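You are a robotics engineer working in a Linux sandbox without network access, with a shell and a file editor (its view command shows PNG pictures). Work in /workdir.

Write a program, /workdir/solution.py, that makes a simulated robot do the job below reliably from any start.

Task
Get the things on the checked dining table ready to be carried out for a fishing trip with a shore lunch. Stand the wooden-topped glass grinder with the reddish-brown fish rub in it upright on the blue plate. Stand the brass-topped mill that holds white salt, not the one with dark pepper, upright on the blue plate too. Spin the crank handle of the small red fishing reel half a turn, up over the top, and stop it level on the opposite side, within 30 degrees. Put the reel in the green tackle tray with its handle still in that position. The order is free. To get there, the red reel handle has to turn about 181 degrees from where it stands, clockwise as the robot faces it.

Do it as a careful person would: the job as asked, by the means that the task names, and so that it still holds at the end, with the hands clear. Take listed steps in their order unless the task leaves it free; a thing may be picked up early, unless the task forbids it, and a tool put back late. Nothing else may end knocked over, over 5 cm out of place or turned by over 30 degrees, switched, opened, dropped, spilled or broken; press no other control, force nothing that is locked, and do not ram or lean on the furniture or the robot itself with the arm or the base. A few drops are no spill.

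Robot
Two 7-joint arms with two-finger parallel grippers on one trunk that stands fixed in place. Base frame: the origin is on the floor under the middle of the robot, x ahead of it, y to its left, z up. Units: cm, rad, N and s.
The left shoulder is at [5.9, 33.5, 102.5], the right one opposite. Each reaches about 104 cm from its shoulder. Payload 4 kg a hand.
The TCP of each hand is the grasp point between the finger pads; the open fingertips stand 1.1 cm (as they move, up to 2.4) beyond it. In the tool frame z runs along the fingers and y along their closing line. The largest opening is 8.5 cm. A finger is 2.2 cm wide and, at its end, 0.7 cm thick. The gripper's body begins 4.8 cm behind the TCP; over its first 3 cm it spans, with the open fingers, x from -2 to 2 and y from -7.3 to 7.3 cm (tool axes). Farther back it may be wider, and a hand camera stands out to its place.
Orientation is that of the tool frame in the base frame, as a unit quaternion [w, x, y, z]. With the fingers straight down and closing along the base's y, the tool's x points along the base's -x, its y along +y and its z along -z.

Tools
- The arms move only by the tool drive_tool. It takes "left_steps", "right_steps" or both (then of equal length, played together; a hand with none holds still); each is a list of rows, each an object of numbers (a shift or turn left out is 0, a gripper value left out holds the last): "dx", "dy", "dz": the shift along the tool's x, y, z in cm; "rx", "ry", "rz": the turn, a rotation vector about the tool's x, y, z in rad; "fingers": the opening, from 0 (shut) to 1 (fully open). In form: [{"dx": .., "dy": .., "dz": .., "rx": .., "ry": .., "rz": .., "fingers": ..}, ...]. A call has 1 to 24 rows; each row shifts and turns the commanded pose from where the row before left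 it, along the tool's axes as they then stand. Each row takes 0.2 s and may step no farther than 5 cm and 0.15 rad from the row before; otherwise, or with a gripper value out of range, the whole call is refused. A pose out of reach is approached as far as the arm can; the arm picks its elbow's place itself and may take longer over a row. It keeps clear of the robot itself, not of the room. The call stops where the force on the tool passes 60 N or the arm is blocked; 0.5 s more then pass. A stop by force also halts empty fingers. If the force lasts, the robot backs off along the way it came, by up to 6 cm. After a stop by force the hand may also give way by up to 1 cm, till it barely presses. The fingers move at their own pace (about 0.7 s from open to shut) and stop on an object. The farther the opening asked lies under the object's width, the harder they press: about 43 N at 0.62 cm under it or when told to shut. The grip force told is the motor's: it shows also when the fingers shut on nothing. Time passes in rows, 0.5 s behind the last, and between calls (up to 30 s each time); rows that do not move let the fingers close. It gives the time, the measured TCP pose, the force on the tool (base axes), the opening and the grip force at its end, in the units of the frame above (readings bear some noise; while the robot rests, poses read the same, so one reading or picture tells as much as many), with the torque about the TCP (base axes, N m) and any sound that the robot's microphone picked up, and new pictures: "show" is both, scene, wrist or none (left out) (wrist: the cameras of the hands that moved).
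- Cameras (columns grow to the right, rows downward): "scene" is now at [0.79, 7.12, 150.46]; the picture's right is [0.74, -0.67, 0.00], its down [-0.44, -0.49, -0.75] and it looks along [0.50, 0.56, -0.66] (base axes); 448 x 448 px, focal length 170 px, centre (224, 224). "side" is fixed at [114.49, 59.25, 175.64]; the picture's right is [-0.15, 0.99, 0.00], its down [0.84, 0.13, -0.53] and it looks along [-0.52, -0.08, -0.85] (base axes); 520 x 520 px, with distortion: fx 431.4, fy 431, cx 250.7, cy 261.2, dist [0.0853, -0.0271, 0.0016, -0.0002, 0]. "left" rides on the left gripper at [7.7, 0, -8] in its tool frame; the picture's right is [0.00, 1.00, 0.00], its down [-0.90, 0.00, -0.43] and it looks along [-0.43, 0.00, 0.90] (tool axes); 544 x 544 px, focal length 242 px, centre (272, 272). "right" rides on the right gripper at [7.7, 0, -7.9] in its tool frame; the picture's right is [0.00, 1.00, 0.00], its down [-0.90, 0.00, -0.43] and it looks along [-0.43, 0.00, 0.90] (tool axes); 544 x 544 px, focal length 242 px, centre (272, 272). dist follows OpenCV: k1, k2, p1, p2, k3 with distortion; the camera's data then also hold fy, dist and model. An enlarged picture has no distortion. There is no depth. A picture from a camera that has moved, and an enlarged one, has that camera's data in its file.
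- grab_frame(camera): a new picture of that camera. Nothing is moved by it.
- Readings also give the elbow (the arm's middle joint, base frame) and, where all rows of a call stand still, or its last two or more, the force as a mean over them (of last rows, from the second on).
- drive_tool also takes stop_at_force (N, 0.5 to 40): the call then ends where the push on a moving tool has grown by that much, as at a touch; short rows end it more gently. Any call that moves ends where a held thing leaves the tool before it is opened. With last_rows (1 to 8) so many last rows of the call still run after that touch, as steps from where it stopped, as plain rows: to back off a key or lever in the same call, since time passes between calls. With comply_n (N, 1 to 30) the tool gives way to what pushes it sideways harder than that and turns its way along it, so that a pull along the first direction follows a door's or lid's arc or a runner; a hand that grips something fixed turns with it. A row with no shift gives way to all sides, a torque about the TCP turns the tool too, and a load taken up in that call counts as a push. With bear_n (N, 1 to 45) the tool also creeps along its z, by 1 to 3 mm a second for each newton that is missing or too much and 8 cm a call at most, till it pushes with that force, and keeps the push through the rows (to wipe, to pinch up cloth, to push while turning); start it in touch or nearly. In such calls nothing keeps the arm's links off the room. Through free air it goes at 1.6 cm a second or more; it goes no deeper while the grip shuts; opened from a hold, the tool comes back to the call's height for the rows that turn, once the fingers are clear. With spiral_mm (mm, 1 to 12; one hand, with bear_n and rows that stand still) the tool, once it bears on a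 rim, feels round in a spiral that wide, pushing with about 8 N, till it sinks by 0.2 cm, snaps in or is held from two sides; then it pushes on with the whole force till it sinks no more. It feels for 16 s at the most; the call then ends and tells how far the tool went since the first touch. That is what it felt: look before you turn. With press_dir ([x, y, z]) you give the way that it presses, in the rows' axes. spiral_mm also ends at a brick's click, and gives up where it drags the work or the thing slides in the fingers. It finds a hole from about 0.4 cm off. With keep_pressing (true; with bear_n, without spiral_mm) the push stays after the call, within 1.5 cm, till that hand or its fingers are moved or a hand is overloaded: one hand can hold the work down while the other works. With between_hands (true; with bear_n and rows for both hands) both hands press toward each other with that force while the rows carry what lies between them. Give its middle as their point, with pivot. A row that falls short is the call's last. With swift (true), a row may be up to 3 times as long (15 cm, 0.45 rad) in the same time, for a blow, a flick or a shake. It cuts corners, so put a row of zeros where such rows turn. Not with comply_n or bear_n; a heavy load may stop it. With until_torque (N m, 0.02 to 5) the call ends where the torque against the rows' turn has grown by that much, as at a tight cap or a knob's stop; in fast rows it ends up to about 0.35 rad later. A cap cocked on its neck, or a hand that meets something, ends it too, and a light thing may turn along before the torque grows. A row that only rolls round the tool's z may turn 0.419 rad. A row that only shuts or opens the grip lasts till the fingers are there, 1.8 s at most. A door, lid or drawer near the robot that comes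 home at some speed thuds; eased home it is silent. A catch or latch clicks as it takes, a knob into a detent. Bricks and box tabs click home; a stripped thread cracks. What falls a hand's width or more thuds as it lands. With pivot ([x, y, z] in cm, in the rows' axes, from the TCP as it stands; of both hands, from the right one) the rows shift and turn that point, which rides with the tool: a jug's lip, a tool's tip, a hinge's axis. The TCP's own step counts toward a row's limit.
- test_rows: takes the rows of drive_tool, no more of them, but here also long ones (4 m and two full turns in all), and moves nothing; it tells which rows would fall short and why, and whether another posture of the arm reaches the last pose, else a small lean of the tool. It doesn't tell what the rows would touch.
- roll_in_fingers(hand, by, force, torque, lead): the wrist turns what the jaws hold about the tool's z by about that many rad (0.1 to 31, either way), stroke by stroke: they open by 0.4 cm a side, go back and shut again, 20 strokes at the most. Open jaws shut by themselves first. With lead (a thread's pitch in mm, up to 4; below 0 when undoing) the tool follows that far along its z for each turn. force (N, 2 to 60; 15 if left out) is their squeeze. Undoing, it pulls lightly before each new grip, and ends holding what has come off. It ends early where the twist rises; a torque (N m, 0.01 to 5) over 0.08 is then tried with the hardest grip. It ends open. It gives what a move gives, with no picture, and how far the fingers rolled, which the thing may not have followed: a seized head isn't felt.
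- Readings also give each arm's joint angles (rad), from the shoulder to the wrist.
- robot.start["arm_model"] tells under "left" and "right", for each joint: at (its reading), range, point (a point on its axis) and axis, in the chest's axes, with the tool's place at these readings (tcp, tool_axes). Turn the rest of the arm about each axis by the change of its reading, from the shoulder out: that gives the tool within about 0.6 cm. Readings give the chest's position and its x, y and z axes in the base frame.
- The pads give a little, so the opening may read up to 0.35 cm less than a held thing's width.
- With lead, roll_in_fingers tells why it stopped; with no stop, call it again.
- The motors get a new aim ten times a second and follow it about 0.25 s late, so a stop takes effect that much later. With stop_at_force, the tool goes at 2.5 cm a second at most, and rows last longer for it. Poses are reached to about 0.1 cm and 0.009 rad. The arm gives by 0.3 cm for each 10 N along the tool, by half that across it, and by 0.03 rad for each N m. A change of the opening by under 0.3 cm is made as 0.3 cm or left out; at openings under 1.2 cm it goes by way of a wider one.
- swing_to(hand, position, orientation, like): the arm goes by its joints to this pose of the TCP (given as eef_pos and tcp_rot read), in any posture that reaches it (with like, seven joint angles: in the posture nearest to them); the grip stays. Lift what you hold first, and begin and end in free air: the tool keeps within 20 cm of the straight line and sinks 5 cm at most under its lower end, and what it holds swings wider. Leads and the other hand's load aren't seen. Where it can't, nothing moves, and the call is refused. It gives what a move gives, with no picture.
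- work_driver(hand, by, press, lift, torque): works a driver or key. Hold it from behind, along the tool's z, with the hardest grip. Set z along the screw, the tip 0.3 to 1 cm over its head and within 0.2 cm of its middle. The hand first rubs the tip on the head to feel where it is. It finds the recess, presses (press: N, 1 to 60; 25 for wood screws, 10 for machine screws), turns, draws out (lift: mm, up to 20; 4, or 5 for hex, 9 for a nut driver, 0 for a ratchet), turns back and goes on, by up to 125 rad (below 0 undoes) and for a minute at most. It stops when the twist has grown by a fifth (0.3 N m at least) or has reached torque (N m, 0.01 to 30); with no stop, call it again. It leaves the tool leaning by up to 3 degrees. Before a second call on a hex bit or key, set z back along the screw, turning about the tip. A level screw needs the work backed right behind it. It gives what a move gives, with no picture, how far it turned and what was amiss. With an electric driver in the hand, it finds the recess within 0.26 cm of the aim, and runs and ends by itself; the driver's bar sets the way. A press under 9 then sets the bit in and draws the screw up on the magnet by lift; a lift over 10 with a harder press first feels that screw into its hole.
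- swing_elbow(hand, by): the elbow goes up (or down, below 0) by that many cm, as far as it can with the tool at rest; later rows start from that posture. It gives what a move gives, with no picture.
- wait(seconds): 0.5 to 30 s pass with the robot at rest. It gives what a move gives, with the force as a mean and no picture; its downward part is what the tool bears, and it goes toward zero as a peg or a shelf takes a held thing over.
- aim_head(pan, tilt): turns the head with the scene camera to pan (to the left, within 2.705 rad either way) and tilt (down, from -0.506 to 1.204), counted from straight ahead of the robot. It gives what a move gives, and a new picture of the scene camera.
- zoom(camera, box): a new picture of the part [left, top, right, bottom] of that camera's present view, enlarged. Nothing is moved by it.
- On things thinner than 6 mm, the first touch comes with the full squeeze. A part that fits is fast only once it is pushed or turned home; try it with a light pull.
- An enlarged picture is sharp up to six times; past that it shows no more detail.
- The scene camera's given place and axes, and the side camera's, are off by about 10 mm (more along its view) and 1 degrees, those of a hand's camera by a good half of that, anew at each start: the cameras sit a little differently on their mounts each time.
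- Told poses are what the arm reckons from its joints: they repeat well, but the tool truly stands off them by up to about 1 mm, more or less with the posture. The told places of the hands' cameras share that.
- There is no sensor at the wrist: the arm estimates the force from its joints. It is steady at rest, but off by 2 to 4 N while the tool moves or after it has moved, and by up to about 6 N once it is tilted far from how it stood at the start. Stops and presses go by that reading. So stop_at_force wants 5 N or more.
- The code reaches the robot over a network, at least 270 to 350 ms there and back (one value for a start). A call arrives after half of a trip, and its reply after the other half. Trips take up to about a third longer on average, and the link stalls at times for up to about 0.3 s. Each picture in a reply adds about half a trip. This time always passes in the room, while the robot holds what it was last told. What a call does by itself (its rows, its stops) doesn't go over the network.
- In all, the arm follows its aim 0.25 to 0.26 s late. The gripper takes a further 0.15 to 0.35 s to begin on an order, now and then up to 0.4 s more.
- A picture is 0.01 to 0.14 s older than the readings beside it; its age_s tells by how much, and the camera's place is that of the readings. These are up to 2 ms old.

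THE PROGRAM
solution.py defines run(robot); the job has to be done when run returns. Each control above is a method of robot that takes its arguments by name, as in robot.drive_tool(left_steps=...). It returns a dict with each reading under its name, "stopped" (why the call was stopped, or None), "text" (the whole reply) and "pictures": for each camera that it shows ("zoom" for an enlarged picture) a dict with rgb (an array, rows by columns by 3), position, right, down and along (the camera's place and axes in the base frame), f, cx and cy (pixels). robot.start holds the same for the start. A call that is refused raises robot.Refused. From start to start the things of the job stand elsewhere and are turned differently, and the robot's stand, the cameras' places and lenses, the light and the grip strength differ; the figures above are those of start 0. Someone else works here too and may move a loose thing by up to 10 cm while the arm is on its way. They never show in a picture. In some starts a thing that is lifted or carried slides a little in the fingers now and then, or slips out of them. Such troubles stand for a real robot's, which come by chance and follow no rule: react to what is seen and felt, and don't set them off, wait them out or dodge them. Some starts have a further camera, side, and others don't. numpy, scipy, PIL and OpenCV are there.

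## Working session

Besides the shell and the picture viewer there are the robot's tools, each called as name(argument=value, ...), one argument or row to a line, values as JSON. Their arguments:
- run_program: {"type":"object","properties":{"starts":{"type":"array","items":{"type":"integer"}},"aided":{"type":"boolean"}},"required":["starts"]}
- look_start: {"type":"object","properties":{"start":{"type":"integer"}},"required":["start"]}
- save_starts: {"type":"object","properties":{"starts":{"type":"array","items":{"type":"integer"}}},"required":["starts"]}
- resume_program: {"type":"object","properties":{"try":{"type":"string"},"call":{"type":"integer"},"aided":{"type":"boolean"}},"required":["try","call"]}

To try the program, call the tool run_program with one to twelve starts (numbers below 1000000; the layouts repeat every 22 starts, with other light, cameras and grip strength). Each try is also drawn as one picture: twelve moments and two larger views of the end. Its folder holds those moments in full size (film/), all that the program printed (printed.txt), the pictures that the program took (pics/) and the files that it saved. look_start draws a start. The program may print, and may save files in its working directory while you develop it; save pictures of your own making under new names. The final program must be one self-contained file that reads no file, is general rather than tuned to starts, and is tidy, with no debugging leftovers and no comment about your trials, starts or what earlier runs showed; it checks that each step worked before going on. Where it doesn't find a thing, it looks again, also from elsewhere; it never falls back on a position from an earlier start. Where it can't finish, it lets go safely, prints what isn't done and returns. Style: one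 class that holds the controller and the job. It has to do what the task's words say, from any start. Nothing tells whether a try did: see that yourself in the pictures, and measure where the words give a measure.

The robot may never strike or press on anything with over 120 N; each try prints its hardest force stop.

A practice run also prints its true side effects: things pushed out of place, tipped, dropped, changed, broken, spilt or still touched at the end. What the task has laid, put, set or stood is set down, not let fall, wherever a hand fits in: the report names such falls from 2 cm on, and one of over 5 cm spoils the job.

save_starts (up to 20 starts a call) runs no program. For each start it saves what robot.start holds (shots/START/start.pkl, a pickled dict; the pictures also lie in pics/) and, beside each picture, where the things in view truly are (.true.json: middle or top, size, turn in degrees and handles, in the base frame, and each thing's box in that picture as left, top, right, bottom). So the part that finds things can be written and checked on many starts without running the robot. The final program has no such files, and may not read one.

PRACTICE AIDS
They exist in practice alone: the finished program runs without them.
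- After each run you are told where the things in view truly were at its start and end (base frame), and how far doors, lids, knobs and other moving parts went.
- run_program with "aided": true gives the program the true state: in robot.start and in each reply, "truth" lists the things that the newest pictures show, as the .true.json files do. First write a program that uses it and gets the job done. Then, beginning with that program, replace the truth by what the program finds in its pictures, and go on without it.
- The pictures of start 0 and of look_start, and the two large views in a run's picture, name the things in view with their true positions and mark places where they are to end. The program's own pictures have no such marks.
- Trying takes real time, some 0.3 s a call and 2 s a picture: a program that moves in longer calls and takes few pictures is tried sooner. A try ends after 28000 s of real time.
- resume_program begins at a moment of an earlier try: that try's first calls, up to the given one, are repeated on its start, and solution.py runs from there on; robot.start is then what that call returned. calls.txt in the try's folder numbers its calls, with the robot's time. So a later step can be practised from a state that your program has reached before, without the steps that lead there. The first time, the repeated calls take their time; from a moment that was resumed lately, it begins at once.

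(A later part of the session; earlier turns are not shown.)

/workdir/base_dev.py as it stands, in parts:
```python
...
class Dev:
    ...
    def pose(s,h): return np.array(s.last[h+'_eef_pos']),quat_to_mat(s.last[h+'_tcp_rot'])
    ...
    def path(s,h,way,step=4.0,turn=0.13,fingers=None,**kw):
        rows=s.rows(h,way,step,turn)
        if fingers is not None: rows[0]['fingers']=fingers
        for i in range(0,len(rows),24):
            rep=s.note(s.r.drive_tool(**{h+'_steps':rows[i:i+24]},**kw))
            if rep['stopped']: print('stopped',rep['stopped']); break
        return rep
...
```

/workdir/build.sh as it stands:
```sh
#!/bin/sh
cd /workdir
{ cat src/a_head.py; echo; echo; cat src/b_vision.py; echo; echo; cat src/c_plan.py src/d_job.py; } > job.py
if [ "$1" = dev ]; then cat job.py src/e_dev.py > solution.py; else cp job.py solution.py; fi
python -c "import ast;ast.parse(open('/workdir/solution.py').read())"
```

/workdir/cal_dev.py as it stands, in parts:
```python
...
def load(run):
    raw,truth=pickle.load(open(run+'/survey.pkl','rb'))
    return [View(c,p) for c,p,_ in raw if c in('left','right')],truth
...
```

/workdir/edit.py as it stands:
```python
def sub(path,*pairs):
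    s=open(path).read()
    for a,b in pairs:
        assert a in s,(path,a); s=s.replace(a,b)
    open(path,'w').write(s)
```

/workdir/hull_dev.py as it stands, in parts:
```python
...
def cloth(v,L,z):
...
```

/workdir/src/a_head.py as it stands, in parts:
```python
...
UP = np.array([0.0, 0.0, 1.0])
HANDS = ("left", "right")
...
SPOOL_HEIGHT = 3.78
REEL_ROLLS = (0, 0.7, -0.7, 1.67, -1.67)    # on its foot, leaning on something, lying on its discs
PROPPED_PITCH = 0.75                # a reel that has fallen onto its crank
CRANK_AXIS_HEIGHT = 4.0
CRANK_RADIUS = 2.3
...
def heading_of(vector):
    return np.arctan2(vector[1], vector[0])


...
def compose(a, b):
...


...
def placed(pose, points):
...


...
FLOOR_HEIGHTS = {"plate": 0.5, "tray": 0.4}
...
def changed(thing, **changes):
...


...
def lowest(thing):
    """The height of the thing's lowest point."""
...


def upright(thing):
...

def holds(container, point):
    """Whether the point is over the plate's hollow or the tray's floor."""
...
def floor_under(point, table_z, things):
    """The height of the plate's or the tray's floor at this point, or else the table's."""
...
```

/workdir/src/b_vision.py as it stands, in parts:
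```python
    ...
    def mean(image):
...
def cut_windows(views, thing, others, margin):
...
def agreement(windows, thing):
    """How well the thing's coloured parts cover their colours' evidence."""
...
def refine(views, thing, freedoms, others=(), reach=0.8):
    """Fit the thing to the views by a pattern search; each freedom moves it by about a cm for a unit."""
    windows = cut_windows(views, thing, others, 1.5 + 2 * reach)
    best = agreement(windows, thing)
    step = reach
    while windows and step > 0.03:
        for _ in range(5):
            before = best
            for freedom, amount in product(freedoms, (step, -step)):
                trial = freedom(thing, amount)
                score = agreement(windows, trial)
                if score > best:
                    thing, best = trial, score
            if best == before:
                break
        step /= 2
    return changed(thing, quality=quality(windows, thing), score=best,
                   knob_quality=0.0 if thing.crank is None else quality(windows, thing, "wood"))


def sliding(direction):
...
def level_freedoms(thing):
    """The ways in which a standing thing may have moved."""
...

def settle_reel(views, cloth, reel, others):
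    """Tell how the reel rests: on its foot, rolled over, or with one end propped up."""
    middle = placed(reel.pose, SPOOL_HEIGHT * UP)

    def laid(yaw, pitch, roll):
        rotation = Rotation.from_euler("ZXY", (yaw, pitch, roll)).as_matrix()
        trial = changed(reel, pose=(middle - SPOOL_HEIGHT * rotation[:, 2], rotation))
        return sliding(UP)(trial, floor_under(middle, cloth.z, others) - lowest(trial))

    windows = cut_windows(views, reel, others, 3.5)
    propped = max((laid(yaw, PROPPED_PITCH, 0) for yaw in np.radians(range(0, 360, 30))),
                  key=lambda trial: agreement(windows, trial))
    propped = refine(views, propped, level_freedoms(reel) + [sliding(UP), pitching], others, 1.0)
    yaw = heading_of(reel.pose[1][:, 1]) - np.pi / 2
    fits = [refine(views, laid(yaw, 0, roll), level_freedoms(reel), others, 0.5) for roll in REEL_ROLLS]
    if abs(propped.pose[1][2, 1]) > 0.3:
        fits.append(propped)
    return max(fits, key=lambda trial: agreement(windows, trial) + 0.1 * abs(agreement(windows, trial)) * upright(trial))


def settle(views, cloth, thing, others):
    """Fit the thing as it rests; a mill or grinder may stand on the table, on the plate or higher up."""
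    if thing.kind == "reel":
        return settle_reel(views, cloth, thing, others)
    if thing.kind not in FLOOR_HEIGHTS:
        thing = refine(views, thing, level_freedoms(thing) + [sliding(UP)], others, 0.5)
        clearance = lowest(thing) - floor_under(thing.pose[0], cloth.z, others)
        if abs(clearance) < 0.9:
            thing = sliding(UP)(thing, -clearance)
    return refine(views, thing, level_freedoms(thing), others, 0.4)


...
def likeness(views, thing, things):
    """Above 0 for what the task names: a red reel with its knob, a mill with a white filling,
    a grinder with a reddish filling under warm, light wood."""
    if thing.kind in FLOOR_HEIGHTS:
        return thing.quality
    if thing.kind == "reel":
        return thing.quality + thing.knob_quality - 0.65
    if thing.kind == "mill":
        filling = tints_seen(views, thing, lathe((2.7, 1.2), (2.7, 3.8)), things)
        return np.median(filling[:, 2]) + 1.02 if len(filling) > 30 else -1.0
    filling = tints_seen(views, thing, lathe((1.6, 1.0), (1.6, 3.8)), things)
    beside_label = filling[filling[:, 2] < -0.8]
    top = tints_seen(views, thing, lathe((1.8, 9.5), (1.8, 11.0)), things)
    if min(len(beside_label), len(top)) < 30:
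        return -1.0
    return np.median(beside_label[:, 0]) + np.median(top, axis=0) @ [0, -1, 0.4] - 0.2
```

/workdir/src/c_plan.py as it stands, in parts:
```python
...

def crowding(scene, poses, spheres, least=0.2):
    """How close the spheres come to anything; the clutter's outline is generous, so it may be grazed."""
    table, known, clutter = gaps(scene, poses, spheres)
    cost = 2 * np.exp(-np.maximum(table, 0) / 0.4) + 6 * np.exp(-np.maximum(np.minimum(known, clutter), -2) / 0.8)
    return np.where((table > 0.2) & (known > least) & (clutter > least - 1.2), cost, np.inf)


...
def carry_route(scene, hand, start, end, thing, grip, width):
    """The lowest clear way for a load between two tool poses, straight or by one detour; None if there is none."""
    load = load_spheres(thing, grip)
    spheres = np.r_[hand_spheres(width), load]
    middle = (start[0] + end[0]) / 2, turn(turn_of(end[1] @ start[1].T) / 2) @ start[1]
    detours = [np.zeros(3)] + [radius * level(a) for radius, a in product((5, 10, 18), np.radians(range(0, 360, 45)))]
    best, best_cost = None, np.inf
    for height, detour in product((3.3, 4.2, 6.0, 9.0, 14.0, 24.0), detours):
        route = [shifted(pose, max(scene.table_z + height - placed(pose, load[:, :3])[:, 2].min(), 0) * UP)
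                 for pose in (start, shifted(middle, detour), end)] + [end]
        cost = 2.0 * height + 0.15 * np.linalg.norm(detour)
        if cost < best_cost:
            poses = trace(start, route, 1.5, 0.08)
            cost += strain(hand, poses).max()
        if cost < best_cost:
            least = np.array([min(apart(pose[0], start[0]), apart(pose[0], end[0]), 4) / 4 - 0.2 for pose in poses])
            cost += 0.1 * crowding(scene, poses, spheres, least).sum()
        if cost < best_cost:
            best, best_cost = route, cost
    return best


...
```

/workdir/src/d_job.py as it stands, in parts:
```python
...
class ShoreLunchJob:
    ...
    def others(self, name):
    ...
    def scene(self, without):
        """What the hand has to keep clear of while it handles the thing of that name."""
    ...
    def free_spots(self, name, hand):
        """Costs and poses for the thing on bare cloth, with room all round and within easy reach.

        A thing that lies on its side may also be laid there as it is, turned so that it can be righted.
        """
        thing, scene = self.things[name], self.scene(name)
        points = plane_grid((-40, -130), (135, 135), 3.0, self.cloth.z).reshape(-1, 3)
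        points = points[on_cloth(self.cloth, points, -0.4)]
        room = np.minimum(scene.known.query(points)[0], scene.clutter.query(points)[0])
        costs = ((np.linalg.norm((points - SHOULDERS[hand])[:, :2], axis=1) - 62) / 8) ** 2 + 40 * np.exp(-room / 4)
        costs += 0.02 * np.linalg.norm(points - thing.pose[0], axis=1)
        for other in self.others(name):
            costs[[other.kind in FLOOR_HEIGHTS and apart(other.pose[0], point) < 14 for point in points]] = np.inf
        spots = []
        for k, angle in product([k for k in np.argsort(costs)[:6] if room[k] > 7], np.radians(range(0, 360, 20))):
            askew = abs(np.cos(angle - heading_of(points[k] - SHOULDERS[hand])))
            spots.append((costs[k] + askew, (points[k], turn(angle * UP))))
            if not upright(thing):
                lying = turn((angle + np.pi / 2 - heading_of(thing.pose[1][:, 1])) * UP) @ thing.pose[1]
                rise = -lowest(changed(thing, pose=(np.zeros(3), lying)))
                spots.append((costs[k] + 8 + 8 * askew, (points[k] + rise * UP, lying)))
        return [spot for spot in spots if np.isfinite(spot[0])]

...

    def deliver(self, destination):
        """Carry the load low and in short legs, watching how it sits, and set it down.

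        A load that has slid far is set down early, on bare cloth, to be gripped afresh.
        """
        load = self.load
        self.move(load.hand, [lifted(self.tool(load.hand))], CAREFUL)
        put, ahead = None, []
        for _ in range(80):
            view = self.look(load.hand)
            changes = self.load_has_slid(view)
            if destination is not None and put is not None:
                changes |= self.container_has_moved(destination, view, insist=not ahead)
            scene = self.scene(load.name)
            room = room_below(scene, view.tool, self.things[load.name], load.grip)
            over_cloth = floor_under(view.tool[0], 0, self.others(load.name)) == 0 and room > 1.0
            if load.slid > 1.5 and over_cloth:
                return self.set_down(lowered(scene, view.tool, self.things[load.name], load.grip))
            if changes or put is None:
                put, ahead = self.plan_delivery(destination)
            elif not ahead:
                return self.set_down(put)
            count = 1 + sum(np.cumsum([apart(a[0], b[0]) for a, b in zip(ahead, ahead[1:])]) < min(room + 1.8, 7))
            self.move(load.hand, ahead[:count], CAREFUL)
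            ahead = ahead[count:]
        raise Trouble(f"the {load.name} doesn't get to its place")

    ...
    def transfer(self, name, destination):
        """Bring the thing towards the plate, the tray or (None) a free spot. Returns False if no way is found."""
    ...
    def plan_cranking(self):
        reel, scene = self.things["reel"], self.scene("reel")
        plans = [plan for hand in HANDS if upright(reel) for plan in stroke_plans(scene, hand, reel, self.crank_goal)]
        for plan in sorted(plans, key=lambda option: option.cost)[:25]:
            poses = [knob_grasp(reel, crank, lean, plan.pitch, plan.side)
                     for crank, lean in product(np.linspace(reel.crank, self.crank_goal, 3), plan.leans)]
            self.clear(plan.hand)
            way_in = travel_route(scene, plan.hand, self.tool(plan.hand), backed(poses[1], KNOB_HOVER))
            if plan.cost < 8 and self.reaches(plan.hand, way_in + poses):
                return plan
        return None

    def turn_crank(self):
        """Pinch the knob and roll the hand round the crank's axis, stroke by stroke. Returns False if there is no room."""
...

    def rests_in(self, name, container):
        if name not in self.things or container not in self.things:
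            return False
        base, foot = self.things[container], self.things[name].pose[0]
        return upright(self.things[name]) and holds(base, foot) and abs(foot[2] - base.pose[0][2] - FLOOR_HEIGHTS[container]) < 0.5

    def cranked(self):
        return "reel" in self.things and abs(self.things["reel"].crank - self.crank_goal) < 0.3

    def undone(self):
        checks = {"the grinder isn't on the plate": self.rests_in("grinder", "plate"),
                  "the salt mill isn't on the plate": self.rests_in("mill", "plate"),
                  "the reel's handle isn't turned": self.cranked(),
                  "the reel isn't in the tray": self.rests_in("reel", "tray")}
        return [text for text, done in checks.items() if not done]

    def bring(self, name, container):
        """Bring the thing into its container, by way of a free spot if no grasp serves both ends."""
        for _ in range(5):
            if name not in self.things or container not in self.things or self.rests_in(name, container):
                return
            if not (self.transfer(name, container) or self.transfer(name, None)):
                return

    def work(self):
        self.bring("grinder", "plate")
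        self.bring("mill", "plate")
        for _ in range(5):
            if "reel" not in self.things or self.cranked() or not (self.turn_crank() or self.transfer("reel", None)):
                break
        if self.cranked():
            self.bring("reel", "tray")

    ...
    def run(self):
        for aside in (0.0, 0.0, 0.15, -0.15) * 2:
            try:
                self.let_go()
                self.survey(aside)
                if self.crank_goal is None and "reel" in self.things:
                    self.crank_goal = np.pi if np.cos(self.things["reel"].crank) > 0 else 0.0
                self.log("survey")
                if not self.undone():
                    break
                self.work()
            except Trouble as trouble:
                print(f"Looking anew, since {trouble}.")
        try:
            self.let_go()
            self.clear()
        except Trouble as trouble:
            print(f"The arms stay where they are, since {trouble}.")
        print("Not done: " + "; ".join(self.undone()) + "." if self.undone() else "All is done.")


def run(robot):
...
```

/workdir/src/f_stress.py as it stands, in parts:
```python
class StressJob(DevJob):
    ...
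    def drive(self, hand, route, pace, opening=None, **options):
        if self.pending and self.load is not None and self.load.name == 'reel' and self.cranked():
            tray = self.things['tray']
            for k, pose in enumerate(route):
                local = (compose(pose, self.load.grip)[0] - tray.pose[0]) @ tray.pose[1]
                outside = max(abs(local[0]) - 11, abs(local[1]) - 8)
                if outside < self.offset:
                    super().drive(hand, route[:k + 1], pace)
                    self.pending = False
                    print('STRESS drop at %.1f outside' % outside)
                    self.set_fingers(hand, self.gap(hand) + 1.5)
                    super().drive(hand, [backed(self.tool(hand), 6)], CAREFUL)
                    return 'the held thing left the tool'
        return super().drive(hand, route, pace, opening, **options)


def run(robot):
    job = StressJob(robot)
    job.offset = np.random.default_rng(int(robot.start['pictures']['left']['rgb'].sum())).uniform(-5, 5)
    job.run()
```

```bash
cd /workdir && cat > /tmp/e.py <<'EOF'
import sys; sys.path.insert(0,'/workdir')
from edit import sub
sub('/workdir/src/a_head.py',
('''REEL_ROLLS = (0, 0.7, -0.7, 1.67, -1.67)    # on its foot, leaning on something, lying on its discs
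PROPPED_PITCH = 0.75                # a reel that has fallen onto its crank
''','''TIPPED_ROLL = 1.67                  # a reel that has fallen over lies on its discs, rolled this far,
PROPPED_PITCH = 0.75                # or on its crank, pitched this far
'''))
s=open('/workdir/src/b_vision.py').read()
a=s.index('def settle_reel'); b=s.index('def settle(views')
s=s[:a]+'''def settle_reel(views, cloth, reel, others):
    """Tell how the reel rests: on its foot, rolled over, or propped up on its crank or on something else."""
    middle, heading = placed(reel.pose, SPOOL_HEIGHT * UP), heading_of(reel.pose[1][:, 1]) - np.pi / 2
    floor, windows = floor_under(middle, cloth.z, others), cut_windows(views, reel, others, 3.5)

    def laid(yaw, pitch, roll):
        rotation = Rotation.from_euler("ZXY", (yaw, pitch, roll)).as_matrix()
        trial = changed(reel, pose=(middle - SPOOL_HEIGHT * rotation[:, 2], rotation))
        return sliding(UP)(trial, floor - lowest(trial))

    fits = [refine(views, laid(heading, 0, roll), level_freedoms(reel), others, 0.5)
            for roll in (0, TIPPED_ROLL, -TIPPED_ROLL)]
    propped = max((laid(yaw, PROPPED_PITCH, 0) for yaw in np.radians(range(0, 360, 30))),
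                  key=lambda trial: agreement(windows, trial))
    for guess in (fits[0], propped):
        fit = refine(views, guess, level_freedoms(reel) + [sliding(UP), pitching], others, 1.0)
        if not upright(fit) or fit.pose[0][2] > floor + 0.5:
            fits.append(fit)
    scores = np.array([agreement(windows, fit) for fit in fits])
    scores[0] += 0.1 * abs(scores[0])
    return fits[np.argmax(scores)]


'''+s[b:]
open('/workdir/src/b_vision.py','w').write(s)
sub('/workdir/src/c_plan.py',
('''def crowding(scene''','''def room_at(scene, points):
    return np.minimum(scene.known.query(points)[0], scene.clutter.query(points)[0])


def crowding(scene'''),
('''    """The lowest clear way for a load between two tool poses, straight or by one detour; None if there is none."""''',
'''    """The lowest clear way for a load between two tool poses, over bare cloth if it can be; None if there is none."""'''),
('''            cost += 0.1 * crowding(scene, poses, spheres, least).sum()
''','''            cost += 0.1 * crowding(scene, poses, spheres, least).sum()
            below = np.array([compose(pose, grip)[0] for pose in poses]) * [1, 1, 0] + (scene.table_z + 1.5) * UP
            cost += 0.3 * np.sum(room_at(scene, below) < 4.5)
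'''))
sub('/workdir/src/d_job.py',
('''        room = np.minimum(scene.known.query(points)[0], scene.clutter.query(points)[0])
''','''        room, ways = room_at(scene, points), np.linspace(thing.pose[0], points, 10)
'''),
('''        costs += 0.02 * np.linalg.norm(points - thing.pose[0], axis=1)
''','''        costs += (0.02 + 0.2 * np.mean(room_at(scene, ways) < 4.5, axis=0)) * np.linalg.norm(ways[-1] - ways[0], axis=1)
'''),
('''np.linspace(thing.pose[0], points, 10)''','''np.linspace(thing.pose[0][None], points, 10)'''),
('''    def rests_in(self, name, container):
        if name not in self.things or container not in self.things:
            return False
        base, foot = self.things[container], self.things[name].pose[0]
        return upright(self.things[name]) and holds(base, foot) and abs(foot[2] - base.pose[0][2] - FLOOR_HEIGHTS[container]) < 0.5

    def cranked(self):
        return "reel" in self.things and abs''','''    def stands(self, name):
        """Whether the thing stands flat on the table, the plate or the tray's floor."""
        if name not in self.things or not upright(self.things[name]):
            return False
        foot = self.things[name].pose[0]
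        return abs(foot[2] - floor_under(foot, self.cloth.z, self.others(name))) < 0.5

    def rests_in(self, name, container):
        return self.stands(name) and container in self.things and holds(self.things[container], self.things[name].pose[0])

    def cranked(self):
        return self.stands("reel") and abs'''),
('''        for _ in range(5):
            if "reel" not in self.things or self.cranked() or not (self.turn_crank() or self.transfer("reel", None)):
                break
        if self.cranked():
            self.bring("reel", "tray")
''','''        if self.stands("reel"):
            self.wind()
            if self.cranked():
                self.bring("reel", "tray")
        elif "reel" in self.things:
            self.transfer("reel", None)
'''),
('''    def work(self):
''','''    def wind(self):
        """Turn the crank to its goal; where the hand has no room for that, move the reel to a free spot first."""
        for _ in range(5):
            if self.cranked() or not (self.turn_crank() or self.transfer("reel", None)):
                return

    def work(self):
        """Do what is left to do. A reel that has fallen is only stood up again: it needs a new look after that."""
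'''),
('''for hand in HANDS if upright(reel) for plan in''','''for hand in HANDS for plan in'''),
('(0.0, 0.0, 0.15, -0.15) * 2','(0.0, 0.0, 0.15, -0.15) * 3'),
)
s=open('/workdir/src/f_stress.py').read()
a=s.index('    def work(self):'); b=s.index('    def undone')
s=s[:a]+'''    def bring(self, name, container):
        if name == 'reel': super().bring(name, container)
'''+s[b:]
s=s.replace("and self.cranked():","and self.load.goal == 'tray':").replace("    def undone(self):","    def deliver(self, destination):\n        self.load.goal = destination\n        return super().deliver(destination)\n    def undone(self):")
s=s.replace("    job.run()","    if robot.start['time'] > 5: job.crank_goal = np.pi; job.direction = 0.75 if robot.start['head pan, tilt'][0] > 0.5 else 0.0; job.pending = False\n    job.run()")
s=s.replace("self.load.goal == 'tray'","getattr(self.load, 'goal', None) == 'tray'")
open('/workdir/src/f_stress.py','w').write(s)
EOF
python /tmp/e.py && ./build.sh dev && python test_reel.py $(for s in 57 58 60 63; do ls runs/019_start$s/*survey.pkl | sed -n '2p'; done) $(for s in 56 59 61 62; do ls runs/019_start$s/*survey.pkl ; done); grep -h "head pan" -r start0/*.txt 2>/dev/null; for s in 57 58 60 63 56; do grep -n "swing_to" runs/019_start$s/calls.txt | head -4 | tr '\n' ';'; grep "survey clutter" runs/019_start$s/log.txt | sed -n 2p; done
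```

```text
019_start57/162 15s true yaw 1 tilt 49 c164 | q0.82 L0.68 err [ 0.   0.2 -0.3] ypr [ 2. 47. -0.] c163 | q0.38 L-0.22
019_start58/087 14s true yaw 96 tilt 45 c-7 | q0.80 L0.35 err [-0.   0.  -0.2] ypr [91. 44.  0.] c-5 | q0.32 L-0.26
019_start60/149 12s true yaw 171 tilt 41 c204 | q0.73 L0.41 err [ 0.  -0.1 -0.5] ypr [160.  36.   0.] c222 | q0.32 L-0.22
019_start63/129 13s true yaw -149 tilt 38 c198 | q0.80 L0.78 err [ 0.1 -0.1 -0.3] ypr [-148.   38.    0.] c197 | q0.38 L-0.24
019_start56/032 14s true yaw 79 tilt 0 c-0 | q0.65 L0.48 err [ 0.1 -0.1 -0.1] ypr [79.  0.  0.] c-2 | q0.45 L-0.17 | q0.47 L-0.15
019_start56/135 13s true yaw 48 tilt 24 c215 | q0.68 L0.50 err [ 0.  -0.  -0.3] ypr [49. -1. -0.] c235 | q0.38 L-0.18
019_start56/248 15s true yaw 36 tilt 0 c184 | q0.61 L0.54 err [ 0.1  0.1 -0.1] ypr [37.  0.  0.] c182 | q0.31 L-0.32
019_start59/032 13s true yaw 117 tilt 0 c-0 | q0.61 L0.51 err [-0.  0. -0.] ypr [116.   0.   0.] c1 | q0.32 L-0.32
019_start59/147 12s true yaw -67 tilt 94 c173 | q0.65 L0.49 err [ 0.  -0.2 -0.1] ypr [106.   0.  96.] c168 | q0.32 L-0.31
019_start59/212 12s true yaw 12 tilt 0 c178 | q0.51 L0.58 err [-0.   0.1 -0. ] ypr [13.  0.  0.] c174 | q0.30 L-0.34
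019_start61/032 15s true yaw -37 tilt 0 c-0 | q0.68 L0.63 err [-0.1 -0.  -0. ] ypr [-38.   0.   0.] c-3 | q0.30 L-0.27
019_start61/120 17s true yaw -81 tilt 101 c200 | q0.62 L0.32 err [ 0.  -0.2 -0.2] ypr [99.  0. 96.] c197 | q0.41 L-0.14 | q0.37 L-0.27
019_start61/223 13s true yaw -24 tilt 0 c188 | q0.45 L0.49 err [-0.1  0.  -0. ] ypr [-24.   0.   0.] c176 | q0.30 L-0.21
019_start62/032 15s true yaw 92 tilt 0 c-0 | q0.69 L0.65 err [-0.  -0.  -0.1] ypr [92.  0.  0.] c-2 | q0.31 L-0.30
019_start62/133 19s true yaw 43 tilt 0 c190 | q0.73 L0.68 err [-0.1  0.  -0.1] ypr [44.  0.  0.] c191 | q0.46 L-0.14 | q0.37 L-0.23
019_start62/196 14s true yaw 11 tilt 0 c191 | q0.43 L0.44 err [ 0.  -0.  -0.1] ypr [11.  0.  0.] c189 | q0.31 L-0.30
2:2 7.0 s swing_to;4:4 14.2 s swing_to;134:134 258.3 s swing_to;178:178 337.6 s swing_to;#162 301s survey clutter 5011
2:2 7.9 s swing_to;4:4 14.9 s swing_to;59:59 116.0 s swing_to;103:103 197.6 s swing_to;#87 157s survey clutter 5432
2:2 7.9 s swing_to;4:4 15.2 s swing_to;88:88 174.8 s swing_to;121:121 228.9 s swing_to;#149 268s survey clutter 4661
2:2 7.6 s swing_to;4:4 14.8 s swing_to;101:101 201.3 s swing_to;145:145 279.8 s swing_to;#129 241s survey clutter 3866
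2:2 8.0 s swing_to;4:4 15.1 s swing_to;107:107 210.5 s swing_to;218:218 403.5 s swing_to;#135 253s survey clutter 4398
```

```bash
cd /workdir && sed -i 's/thing.knob_quality - 0.65/thing.knob_quality - 0.7/' src/b_vision.py && python - <<'EOF'
from edit import sub
sub('src/f_stress.py',("    job.offset = np.random.default_rng(int(robot.start['pictures']['left']['rgb'].sum())).uniform(-5, 5)\n",""),
("job.pending = False\n","job.pending = False\n    else: job.offset = np.random.default_rng(int(robot.start['pictures']['left']['rgb'].sum())).uniform(-4, 4)\n"))
EOF
./build.sh dev && cat src/f_stress.py >> solution.py; tail -8 solution.py
```

```text
        return super().drive(hand, route, pace, opening, **options)


def run(robot):
    job = StressJob(robot)
    if robot.start['time'] > 5: job.crank_goal = np.pi; job.direction = 0.75 if robot.start['head pan, tilt'][0] > 0.5 else 0.0; job.pending = False
    else: job.offset = np.random.default_rng(int(robot.start['pictures']['left']['rgb'].sum())).uniform(-4, 4)
    job.run()
```

resume_program(
  try="runs/019_start58",
  call=59,
  aided=true,
)

```text
start 58: the program ran to its end; ended at 535 s after 223 calls; force stops 0; side effects: none; picture: runs/020_start58/film.png
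truly, at the start (base frame, cm): spice grinder middle [83.1, 12.2, 81.8], turned -86.0 degrees; enamel plate middle [63.9, 6.9, 77.1], turned -178.0 degrees; brass salt mill middle [98.8, 16.3, 82.7], turned -8.0 degrees; red reel handle middle [89.6, -15.7, 80.0], turned to 88.9 degrees (shut 0.0, open 360.0); casting reel middle [85.5, -13.9, 79.3], turned 77.0 degrees; sorting tray middle [72.0, -31.8, 77.5], turned 98.0 degrees
truly, at the end (base frame, cm): spice grinder middle [83.1, 12.2, 81.8], turned -86.0 degrees; enamel plate middle [63.9, 6.9, 77.1], turned -178.0 degrees; brass salt mill middle [98.8, 16.3, 82.7], turned -8.0 degrees; red reel handle middle [70.8, -36.3, 80.3], turned to 276.3 degrees (shut 0.0, open 360.0); casting reel middle [68.2, -32.6, 79.7], turned 24.0 degrees; sorting tray middle [68.1, -32.7, 77.5], turned 103.0 degrees; crankbait lure middle [88.0, -61.0, 77.1], turned -18.0 degrees; crankbait lure middle [87.9, -67.8, 77.1], turned -22.0 degrees
truly, parts that move: red reel handle turns from 0 (shut) to 360 (open) degrees: 88.9 at the start, 76.3 to 276.3 on the way, 276.3 at the end
All is done.
```

resume_program(
  try="runs/019_start60",
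  call=121,
  aided=true,
)

```text
start 60: the program ran to its end; ended at 560 s after 175 calls; force stops 0; side effects: none; picture: runs/021_start60/film.png
truly, at the start (base frame, cm): spice grinder middle [90.9, 24.8, 81.8], turned 163.0 degrees; enamel plate middle [65.3, 22.2, 77.1], turned -4.0 degrees; brass salt mill middle [98.8, 13.2, 82.7], turned -8.0 degrees; red reel handle middle [67.9, -3.8, 80.0], turned to 88.9 degrees (shut 0.0, open 360.0); casting reel middle [64.1, -6.3, 79.3], turned 134.0 degrees; sorting tray middle [91.1, -50.6, 77.5], turned -174.0 degrees
truly, at the end (base frame, cm): spice grinder middle [90.9, 24.8, 81.8], turned 163.0 degrees; enamel plate middle [65.3, 22.2, 77.1], turned -4.0 degrees; brass salt mill middle [98.8, 13.2, 82.7], turned -8.0 degrees; red reel handle middle [90.5, -49.8, 80.3], turned to 278.1 degrees (shut 0.0, open 360.0); casting reel middle [86.5, -51.9, 79.7], turned 108.0 degrees; sorting tray middle [91.4, -51.3, 77.5], turned -172.0 degrees; crankbait lure middle [88.0, -66.0, 77.1], turned -18.0 degrees; crankbait lure middle [87.9, -72.8, 77.1], turned -22.0 degrees
truly, parts that move: red reel handle turns from 0 (shut) to 360 (open) degrees: 88.9 at the start, 88.4 to 308.2 on the way, 278.1 at the end
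All is done.
```

resume_program(
  try="runs/019_start63",
  call=101,
  aided=true,
)

```text
start 63: the program ran to its end; ended at 607 s after 209 calls; force stops 0; side effects: none; picture: runs/022_start63/film.png
truly, at the start (base frame, cm): spice grinder middle [80.4, -3.9, 81.8], turned -92.0 degrees; enamel plate middle [72.1, 32.3, 77.1], turned 115.0 degrees; brass salt mill middle [98.8, 21.9, 82.7], turned -8.0 degrees; red reel handle middle [62.9, -22.1, 80.0], turned to 88.9 degrees (shut 0.0, open 360.0); casting reel middle [61.8, -26.5, 79.3], turned 176.0 degrees; sorting tray middle [65.9, -51.6, 77.5], turned 121.0 degrees
truly, at the end (base frame, cm): spice grinder middle [80.4, -3.9, 81.8], turned -92.0 degrees; enamel plate middle [72.1, 32.3, 77.1], turned 115.0 degrees; brass salt mill middle [98.8, 21.9, 82.7], turned -8.0 degrees; red reel handle middle [62.6, -50.5, 80.4], turned to 273.5 degrees (shut 0.0, open 360.0); casting reel middle [66.5, -52.8, 79.8], turned -132.0 degrees; sorting tray middle [66.6, -53.0, 77.5], turned 122.0 degrees; crankbait lure middle [88.0, -61.0, 77.1], turned -18.0 degrees; crankbait lure middle [87.9, -67.8, 77.1], turned -22.0 degrees
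truly, parts that move: red reel handle turns from 0 (shut) to 360 (open) degrees: 88.9 at the start, 88.7 to 289.2 on the way, 273.5 at the end
All is done.
```

```bash
cd /workdir && tail -3 solution.py && grep -c "settle_reel" solution.py
```

```text
    if robot.start['time'] > 5: job.crank_goal = np.pi; job.direction = 0.75 if robot.start['head pan, tilt'][0] > 0.5 else 0.0; job.pending = False
    else: job.offset = np.random.default_rng(int(robot.start['pictures']['left']['rgb'].sum())).uniform(-4, 4)
    job.run()
2
```

run_program(
  starts=[64,65,66,67,68,69,70,71,72,73],
  aided=true,
)

```text
start 64: the program ran to its end; ended at 575 s after 290 calls; force stops 0; side effects: none; picture: runs/023_start64/film.png
truly, at the start (base frame, cm): spice grinder middle [90.5, 25.6, 81.8], turned 55.0 degrees; enamel plate middle [70.2, 3.7, 77.1], turned 169.0 degrees; brass salt mill middle [98.8, 13.3, 82.7], turned -8.0 degrees; red reel handle middle [82.0, -20.7, 80.0], turned to 88.9 degrees (shut 0.0, open 360.0); casting reel middle [77.6, -19.7, 79.3], turned 88.0 degrees; sorting tray middle [64.2, -52.6, 77.5], turned 123.0 degrees
truly, at the end (base frame, cm): spice grinder middle [90.5, 25.6, 81.8], turned 55.0 degrees; enamel plate middle [70.2, 3.7, 77.1], turned 169.0 degrees; brass salt mill middle [98.8, 13.3, 82.7], turned -8.0 degrees; red reel handle middle [67.8, -54.6, 80.4], turned to 267.2 degrees (shut 0.0, open 360.0); casting reel middle [63.9, -52.2, 79.8], turned 48.0 degrees; sorting tray middle [63.9, -52.2, 77.5], turned 123.0 degrees; crankbait lure middle [87.9, -67.8, 77.1], turned -22.0 degrees; crankbait lure middle [88.0, -61.0, 77.1], turned -18.0 degrees
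truly, parts that move: red reel handle turns from 0 (shut) to 360 (open) degrees: 88.9 at the start, 87.9 to 274.9 on the way, 267.2 at the end
STRESS drop at -3.3 outside
Looking anew, since the right hand didn't get there (the held thing left the tool).
All is done.

start 65: the program ran to its end; ended at 236 s after 133 calls; force stops 0; side effects: none; picture: runs/023_start65/film.png
truly, at the start (base frame, cm): spice grinder middle [77.1, 5.0, 81.8], turned -120.0 degrees; enamel plate middle [78.5, 33.1, 77.1], turned 16.0 degrees; brass salt mill middle [98.8, 26.1, 82.7], turned -8.0 degrees; red reel handle middle [66.0, -13.8, 80.0], turned to 88.9 degrees (shut 0.0, open 360.0); casting reel middle [64.4, -18.0, 79.3], turned 170.0 degrees; sorting tray middle [77.0, -30.9, 77.5], turned 0.0 degrees
truly, at the end (base frame, cm): spice grinder middle [77.1, 5.0, 81.8], turned -120.0 degrees; enamel plate middle [78.5, 33.1, 77.1], turned 16.0 degrees; brass salt mill middle [98.8, 26.1, 82.7], turned -8.0 degrees; red reel handle middle [75.4, -25.0, 80.2], turned to 282.9 degrees (shut 0.0, open 360.0); casting reel middle [74.0, -29.3, 79.7], turned 151.0 degrees; sorting tray middle [77.0, -30.9, 77.5], turned 0.0 degrees; crankbait lure middle [88.0, -56.0, 77.1], turned -18.0 degrees; crankbait lure middle [87.9, -62.8, 77.1], turned -22.0 degrees
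truly, parts that move: red reel handle turns from 0 (shut) to 360 (open) degrees: 88.9 at the start, 87.8 to 298.5 on the way, 282.9 at the end
STRESS drop at -1.1 outside
Looking anew, since the right hand didn't get there (the held thing left the tool).
All is done.

start 66: the program ran to its end; ended at 901 s after 439 calls; force stops 0; side effects: casting reel was let fall 3 cm into its place; picture: runs/023_start66/film.png
truly, at the start (base frame, cm): spice grinder middle [55.0, 65.7, 81.8], turned 151.0 degrees; enamel plate middle [21.0, 89.9, 77.1], turned -137.0 degrees; brass salt mill middle [48.6, 91.2, 82.7], turned 37.0 degrees; red reel handle middle [56.3, 49.1, 80.0], turned to 88.9 degrees (shut 0.0, open 360.0); casting reel middle [59.0, 52.7, 79.3], turned -26.0 degrees; sorting tray middle [90.9, 32.9, 77.5], turned -32.0 degrees; pack of napkins middle [64.1, 77.7, 87.4], turned 42.0 degrees; pack of napkins middle [62.8, 79.0, 87.4], turned 42.0 degrees; candle glass middle [68.2, 66.1, 79.6], turned 45.0 degrees; napkin holder middle [62.2, 78.3, 84.5], turned 42.0 degrees; salt grinder middle [57.7, 85.4, 81.8], turned 65.0 degrees
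truly, at the end (base frame, cm): spice grinder middle [55.0, 65.7, 81.8], turned 151.0 degrees; enamel plate middle [21.0, 89.9, 77.1], turned -137.0 degrees; brass salt mill middle [48.6, 91.2, 82.7], turned 37.0 degrees; red reel handle middle [88.7, 34.7, 78.7], turned to 283.0 degrees (shut 0.0, open 360.0); casting reel middle [90.6, 38.8, 79.5], turned 150.0 degrees; sorting tray middle [91.0, 33.0, 77.5], turned -32.0 degrees; salt grinder middle [57.7, 85.4, 81.8], turned 65.0 degrees; pack of napkins middle [62.8, 79.0, 87.4], turned 42.0 degrees; brass pepper mill middle [54.3, 95.6, 82.7], turned 37.0 degrees; pack of napkins middle [64.1, 77.7, 87.4], turned 42.0 degrees; mill stand middle [51.4, 93.4, 77.0], turned 37.0 degrees; pepper grinder middle [61.5, 89.7, 81.8], turned 65.0 degrees; napkin holder middle [62.2, 78.3, 84.5], turned 42.0 degrees
truly, parts that move: red reel handle turns from 0 (shut) to 360 (open) degrees: 88.9 at the start, 88.9 to 284.7 on the way, 283 at the end
Looking anew, since the reel isn't where it was expected.
STRESS drop at -0.5 outside
Looking anew, since the left hand didn't get there (the held thing left the tool).
Not done: the reel's handle isn't turned; the reel isn't in the tray.

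start 67: the program ran to its end; ended at 685 s after 359 calls; force stops 0; side effects: none; picture: runs/023_start67/film.png
truly, at the start (base frame, cm): spice grinder middle [81.4, 4.4, 81.8], turned 12.0 degrees; enamel plate middle [66.7, 39.9, 77.1], turned -143.0 degrees; brass salt mill middle [95.0, 26.3, 82.7], turned -8.0 degrees; red reel handle middle [90.4, -20.2, 80.0], turned to 88.9 degrees (shut 0.0, open 360.0); casting reel middle [92.1, -16.0, 79.3], turned -11.0 degrees; sorting tray middle [72.6, -29.7, 77.5], turned 5.0 degrees
truly, at the end (base frame, cm): spice grinder middle [81.4, 4.4, 81.8], turned 12.0 degrees; enamel plate middle [66.7, 39.9, 77.1], turned -143.0 degrees; brass salt mill middle [95.0, 26.3, 82.7], turned -8.0 degrees; red reel handle middle [68.2, -31.2, 80.3], turned to 273.9 degrees (shut 0.0, open 360.0); casting reel middle [72.5, -29.9, 79.7], turned -84.0 degrees; sorting tray middle [72.6, -30.0, 77.5], turned 6.0 degrees; crankbait lure middle [88.0, -61.0, 77.1], turned -18.0 degrees; crankbait lure middle [87.9, -67.8, 77.1], turned -22.0 degrees
truly, parts that move: red reel handle turns from 0 (shut) to 360 (open) degrees: 88.9 at the start, 79.4 to 315.5 on the way, 273.9 at the end; fly box lid turns from 0 (shut) to 110 (open) degrees: -0 at the start, -0 to -0 on the way, -0 at the end
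STRESS drop at 1.4 outside
Looking anew, since the right hand didn't get there (the held thing left the tool).
Looking anew, since the right hand didn't get there (stopped in row 7 (right hand): the held thing left the tool; the commanded po
All is done.

start 68: the program ran to its end; ended at 791 s after 406 calls; force stops 0; side effects: none; picture: runs/023_start68/film.png
truly, at the start (base frame, cm): spice grinder middle [74.1, 14.5, 81.8], turned -21.0 degrees; enamel plate middle [81.1, 44.6, 77.1], turned 179.0 degrees; brass salt mill middle [98.8, 34.3, 82.7], turned -8.0 degrees; red reel handle middle [74.0, 3.0, 80.0], turned to 88.9 degrees (shut 0.0, open 360.0); casting reel middle [70.0, 0.9, 79.3], turned 128.0 degrees; sorting tray middle [73.5, -30.7, 77.5], turned -78.0 degrees
truly, at the end (base frame, cm): spice grinder middle [74.1, 14.5, 81.8], turned -21.0 degrees; enamel plate middle [81.1, 44.6, 77.1], turned 179.0 degrees; brass salt mill middle [98.8, 34.3, 82.7], turned -8.0 degrees; red reel handle middle [72.2, -27.2, 80.4], turned to 269.1 degrees (shut 0.0, open 360.0); casting reel middle [73.9, -31.4, 79.7], turned -168.0 degrees; sorting tray middle [73.8, -31.4, 77.5], turned -78.0 degrees; crankbait lure middle [88.0, -66.0, 77.1], turned -18.0 degrees; crankbait lure middle [87.9, -72.8, 77.1], turned -22.0 degrees
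truly, parts that move: red reel handle turns from 0 (shut) to 360 (open) degrees: 88.9 at the start, 85.6 to 306.2 on the way, 269.1 at the end
STRESS drop at 0.9 outside
Looking anew, since the right hand didn't get there (the held thing left the tool).
Looking anew, since the reel isn't where it was expected.
Looking anew, since the right hand didn't get there (stopped in row 8 (right hand): the held thing left the tool; the commanded po
All is done.

start 69: the program ran to its end; ended at 853 s after 450 calls; force stops 0; side effects: none; picture: runs/023_start69/film.png
truly, at the start (base frame, cm): spice grinder middle [100.4, 24.3, 81.8], turned 98.0 degrees; enamel plate middle [66.0, 12.4, 77.1], turned -77.0 degrees; brass salt mill middle [98.8, 13.5, 82.7], turned -8.0 degrees; red reel handle middle [64.4, -20.6, 80.0], turned to 88.9 degrees (shut 0.0, open 360.0); casting reel middle [66.8, -16.8, 79.3], turned -21.0 degrees; sorting tray middle [96.1, -42.2, 77.5], turned 121.0 degrees
truly, at the end (base frame, cm): spice grinder middle [100.4, 24.3, 81.8], turned 98.0 degrees; enamel plate middle [66.0, 12.4, 77.1], turned -77.0 degrees; brass salt mill middle [98.8, 13.5, 82.7], turned -8.0 degrees; red reel handle middle [97.4, -46.3, 80.2], turned to 279.9 degrees (shut 0.0, open 360.0); casting reel middle [95.7, -42.1, 79.7], turned 11.0 degrees; sorting tray middle [95.6, -42.2, 77.5], turned 122.0 degrees; crankbait lure middle [88.0, -61.0, 77.1], turned -18.0 degrees; crankbait lure middle [87.9, -67.8, 77.1], turned -22.0 degrees
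truly, parts that move: red reel handle turns from 0 (shut) to 360 (open) degrees: 88.9 at the start, 88.2 to 279.9 on the way, 279.9 at the end
STRESS drop at -2.7 outside
Looking anew, since the right hand didn't get there (the held thing left the tool).
#128 244s survey MISSING ['reel']
Looking anew, since the reel isn't where it was expected.
All is done.

start 70: the program ran to its end; ended at 831 s after 450 calls; force stops 0; side effects: none; picture: runs/023_start70/film.png
truly, at the start (base frame, cm): spice grinder middle [25.8, 106.4, 81.8], turned -66.0 degrees; enamel plate middle [31.8, 83.3, 77.1], turned 130.0 degrees; brass salt mill middle [45.7, 101.2, 82.7], turned 37.0 degrees; red reel handle middle [55.5, 63.3, 80.0], turned to 88.9 degrees (shut 0.0, open 360.0); casting reel middle [52.2, 60.2, 79.3], turned 143.0 degrees; sorting tray middle [82.2, 63.0, 77.5], turned -77.0 degrees
truly, at the end (base frame, cm): spice grinder middle [25.8, 106.4, 81.8], turned -66.0 degrees; enamel plate middle [31.8, 83.3, 77.1], turned 130.0 degrees; brass salt mill middle [45.7, 101.2, 82.7], turned 37.0 degrees; red reel handle middle [85.0, 59.6, 80.3], turned to 276.5 degrees (shut 0.0, open 360.0); casting reel middle [82.4, 63.2, 79.7], turned 24.0 degrees; sorting tray middle [82.2, 63.0, 77.5], turned -77.0 degrees; pack of napkins middle [60.0, 88.9, 87.4], turned 42.0 degrees; salt grinder middle [54.8, 95.4, 81.8], turned 65.0 degrees; brass pepper mill middle [51.4, 105.5, 82.7], turned 37.0 degrees; pack of napkins middle [61.3, 87.6, 87.4], turned 42.0 degrees; mill stand middle [48.5, 103.4, 77.0], turned 37.0 degrees; pepper grinder middle [58.6, 99.6, 81.8], turned 65.0 degrees; napkin holder middle [59.3, 88.2, 84.5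], turned 42.0 degrees
truly, parts that move: red reel handle turns from 0 (shut) to 360 (open) degrees: 88.9 at the start, 88.9 to 321.4 on the way, 276.5 at the end; fly box lid turns from 0 (shut) to 110 (open) degrees: -0 at the start, -0 to -0 on the way, -0 at the end
Looking anew, since the left hand didn't get there (stopped in row 7 (left hand): the held thing left the tool; the commanded pose
STRESS drop at -4.3 outside
Looking anew, since the left hand didn't get there (the held thing left the tool).
Looking anew, since the left hand didn't get there (stopped in row 11 (left hand): the held thing left the tool; the commanded pos
Looking anew, since the left hand didn't get there (stopped in row 1 (left hand): the held thing left the tool; the commanded pose
All is done.

start 71: the program ran to its end; ended at 592 s after 300 calls; force stops 0; side effects: none; picture: runs/023_start71/film.png
truly, at the start (base frame, cm): spice grinder middle [84.9, 8.2, 81.8], turned -38.0 degrees; enamel plate middle [66.5, 41.4, 77.1], turned -66.0 degrees; brass salt mill middle [98.8, 26.4, 82.7], turned -8.0 degrees; red reel handle middle [81.8, -15.6, 80.0], turned to 88.9 degrees (shut 0.0, open 360.0); casting reel middle [83.0, -11.3, 79.3], turned -5.0 degrees; sorting tray middle [73.2, -28.4, 77.5], turned -6.0 degrees
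truly, at the end (base frame, cm): spice grinder middle [84.9, 8.2, 81.8], turned -38.0 degrees; enamel plate middle [66.5, 41.4, 77.1], turned -66.0 degrees; brass salt mill middle [98.8, 26.4, 82.7], turned -8.0 degrees; red reel handle middle [68.9, -28.6, 80.4], turned to 271.3 degrees (shut 0.0, open 360.0); casting reel middle [73.4, -28.2, 79.7], turned -96.0 degrees; sorting tray middle [73.3, -28.2, 77.5], turned -6.0 degrees; crankbait lure middle [88.0, -56.0, 77.1], turned -18.0 degrees; crankbait lure middle [87.9, -62.8, 77.1], turned -22.0 degrees
truly, parts that move: red reel handle turns from 0 (shut) to 360 (open) degrees: 88.9 at the start, 88.9 to 275.3 on the way, 271.3 at the end
STRESS drop at -1.8 outside
Looking anew, since the right hand didn't get there (the held thing left the tool).
All is done.

start 72: the program ran to its end; ended at 896 s after 446 calls; force stops 0; side effects: casting reel was let fall 3 cm into its place; picture: runs/023_start72/film.png
truly, at the start (base frame, cm): spice grinder middle [79.5, 11.0, 81.8], turned -128.0 degrees; enamel plate middle [73.1, 40.6, 77.1], turned 140.0 degrees; brass salt mill middle [98.8, 26.8, 82.7], turned -8.0 degrees; red reel handle middle [70.1, -1.8, 80.0], turned to 88.9 degrees (shut 0.0, open 360.0); casting reel middle [67.8, 2.1, 79.3], turned 42.0 degrees; sorting tray middle [89.5, -37.0, 77.5], turned -107.0 degrees
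truly, at the end (base frame, cm): spice grinder middle [79.5, 11.0, 81.8], turned -128.0 degrees; enamel plate middle [73.1, 40.6, 77.1], turned 140.0 degrees; brass salt mill middle [98.8, 26.8, 82.7], turned -8.0 degrees; red reel handle middle [85.8, -17.1, 83.2], turned to 303.3 degrees (shut 0.0, open 360.0); casting reel middle [85.0, -17.3, 78.8], turned 2.0 degrees; sorting tray middle [89.5, -37.0, 77.5], turned -107.0 degrees; crankbait lure middle [88.0, -56.0, 77.1], turned -18.0 degrees; crankbait lure middle [87.9, -62.8, 77.1], turned -22.0 degrees
truly, parts that move: red reel handle turns from 0 (shut) to 360 (open) degrees: 88.9 at the start, 88.9 to 303.3 on the way, 303.3 at the end
STRESS drop at 1.1 outside
Looking anew, since the right hand didn't get there (the held thing left the tool).
#142 266s survey MISSING ['reel']
#172 326s survey MISSING ['reel']
#204 388s survey MISSING ['reel']
#234 451s survey MISSING ['reel']
#262 510s survey MISSING ['reel']
#292 572s survey MISSING ['reel']
#324 634s survey MISSING ['reel']
#354 698s survey MISSING ['reel']
#382 754s survey MISSING ['reel']
#412 811s survey MISSING ['reel']
#444 872s survey MISSING ['reel']
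Not done: the reel's handle isn't turned; the reel isn't in the tray.

start 73: the program ran to its end; ended at 532 s after 267 calls; force stops 0; side effects: none; picture: runs/023_start73/film.png
truly, at the start (base frame, cm): spice grinder middle [78.5, 4.2, 81.8], turned 165.0 degrees; enamel plate middle [66.0, 26.2, 77.1], turned 20.0 degrees; brass salt mill middle [98.8, 9.3, 82.7], turned -8.0 degrees; red reel handle middle [64.4, -32.0, 80.0], turned to 88.9 degrees (shut 0.0, open 360.0); casting reel middle [68.5, -33.8, 79.3], turned -103.0 degrees; sorting tray middle [67.3, -59.1, 77.5], turned 94.0 degrees
truly, at the end (base frame, cm): spice grinder middle [78.5, 4.2, 81.8], turned 165.0 degrees; enamel plate middle [66.0, 26.2, 77.1], turned 20.0 degrees; brass salt mill middle [98.8, 9.3, 82.7], turned -8.0 degrees; red reel handle middle [64.7, -61.0, 80.3], turned to 278.6 degrees (shut 0.0, open 360.0); casting reel middle [69.0, -59.7, 79.7], turned -84.0 degrees; sorting tray middle [67.2, -60.0, 77.5], turned 93.0 degrees; crankbait lure middle [88.0, -66.0, 77.1], turned -18.0 degrees; crankbait lure middle [87.9, -72.8, 77.1], turned -22.0 degrees
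truly, parts that move: red reel handle turns from 0 (shut) to 360 (open) degrees: 88.9 at the start, 88.4 to 311 on the way, 278.6 at the end
STRESS drop at 0.6 outside
Looking anew, since the right hand didn't get there (the held thing left the tool).
All is done.
```

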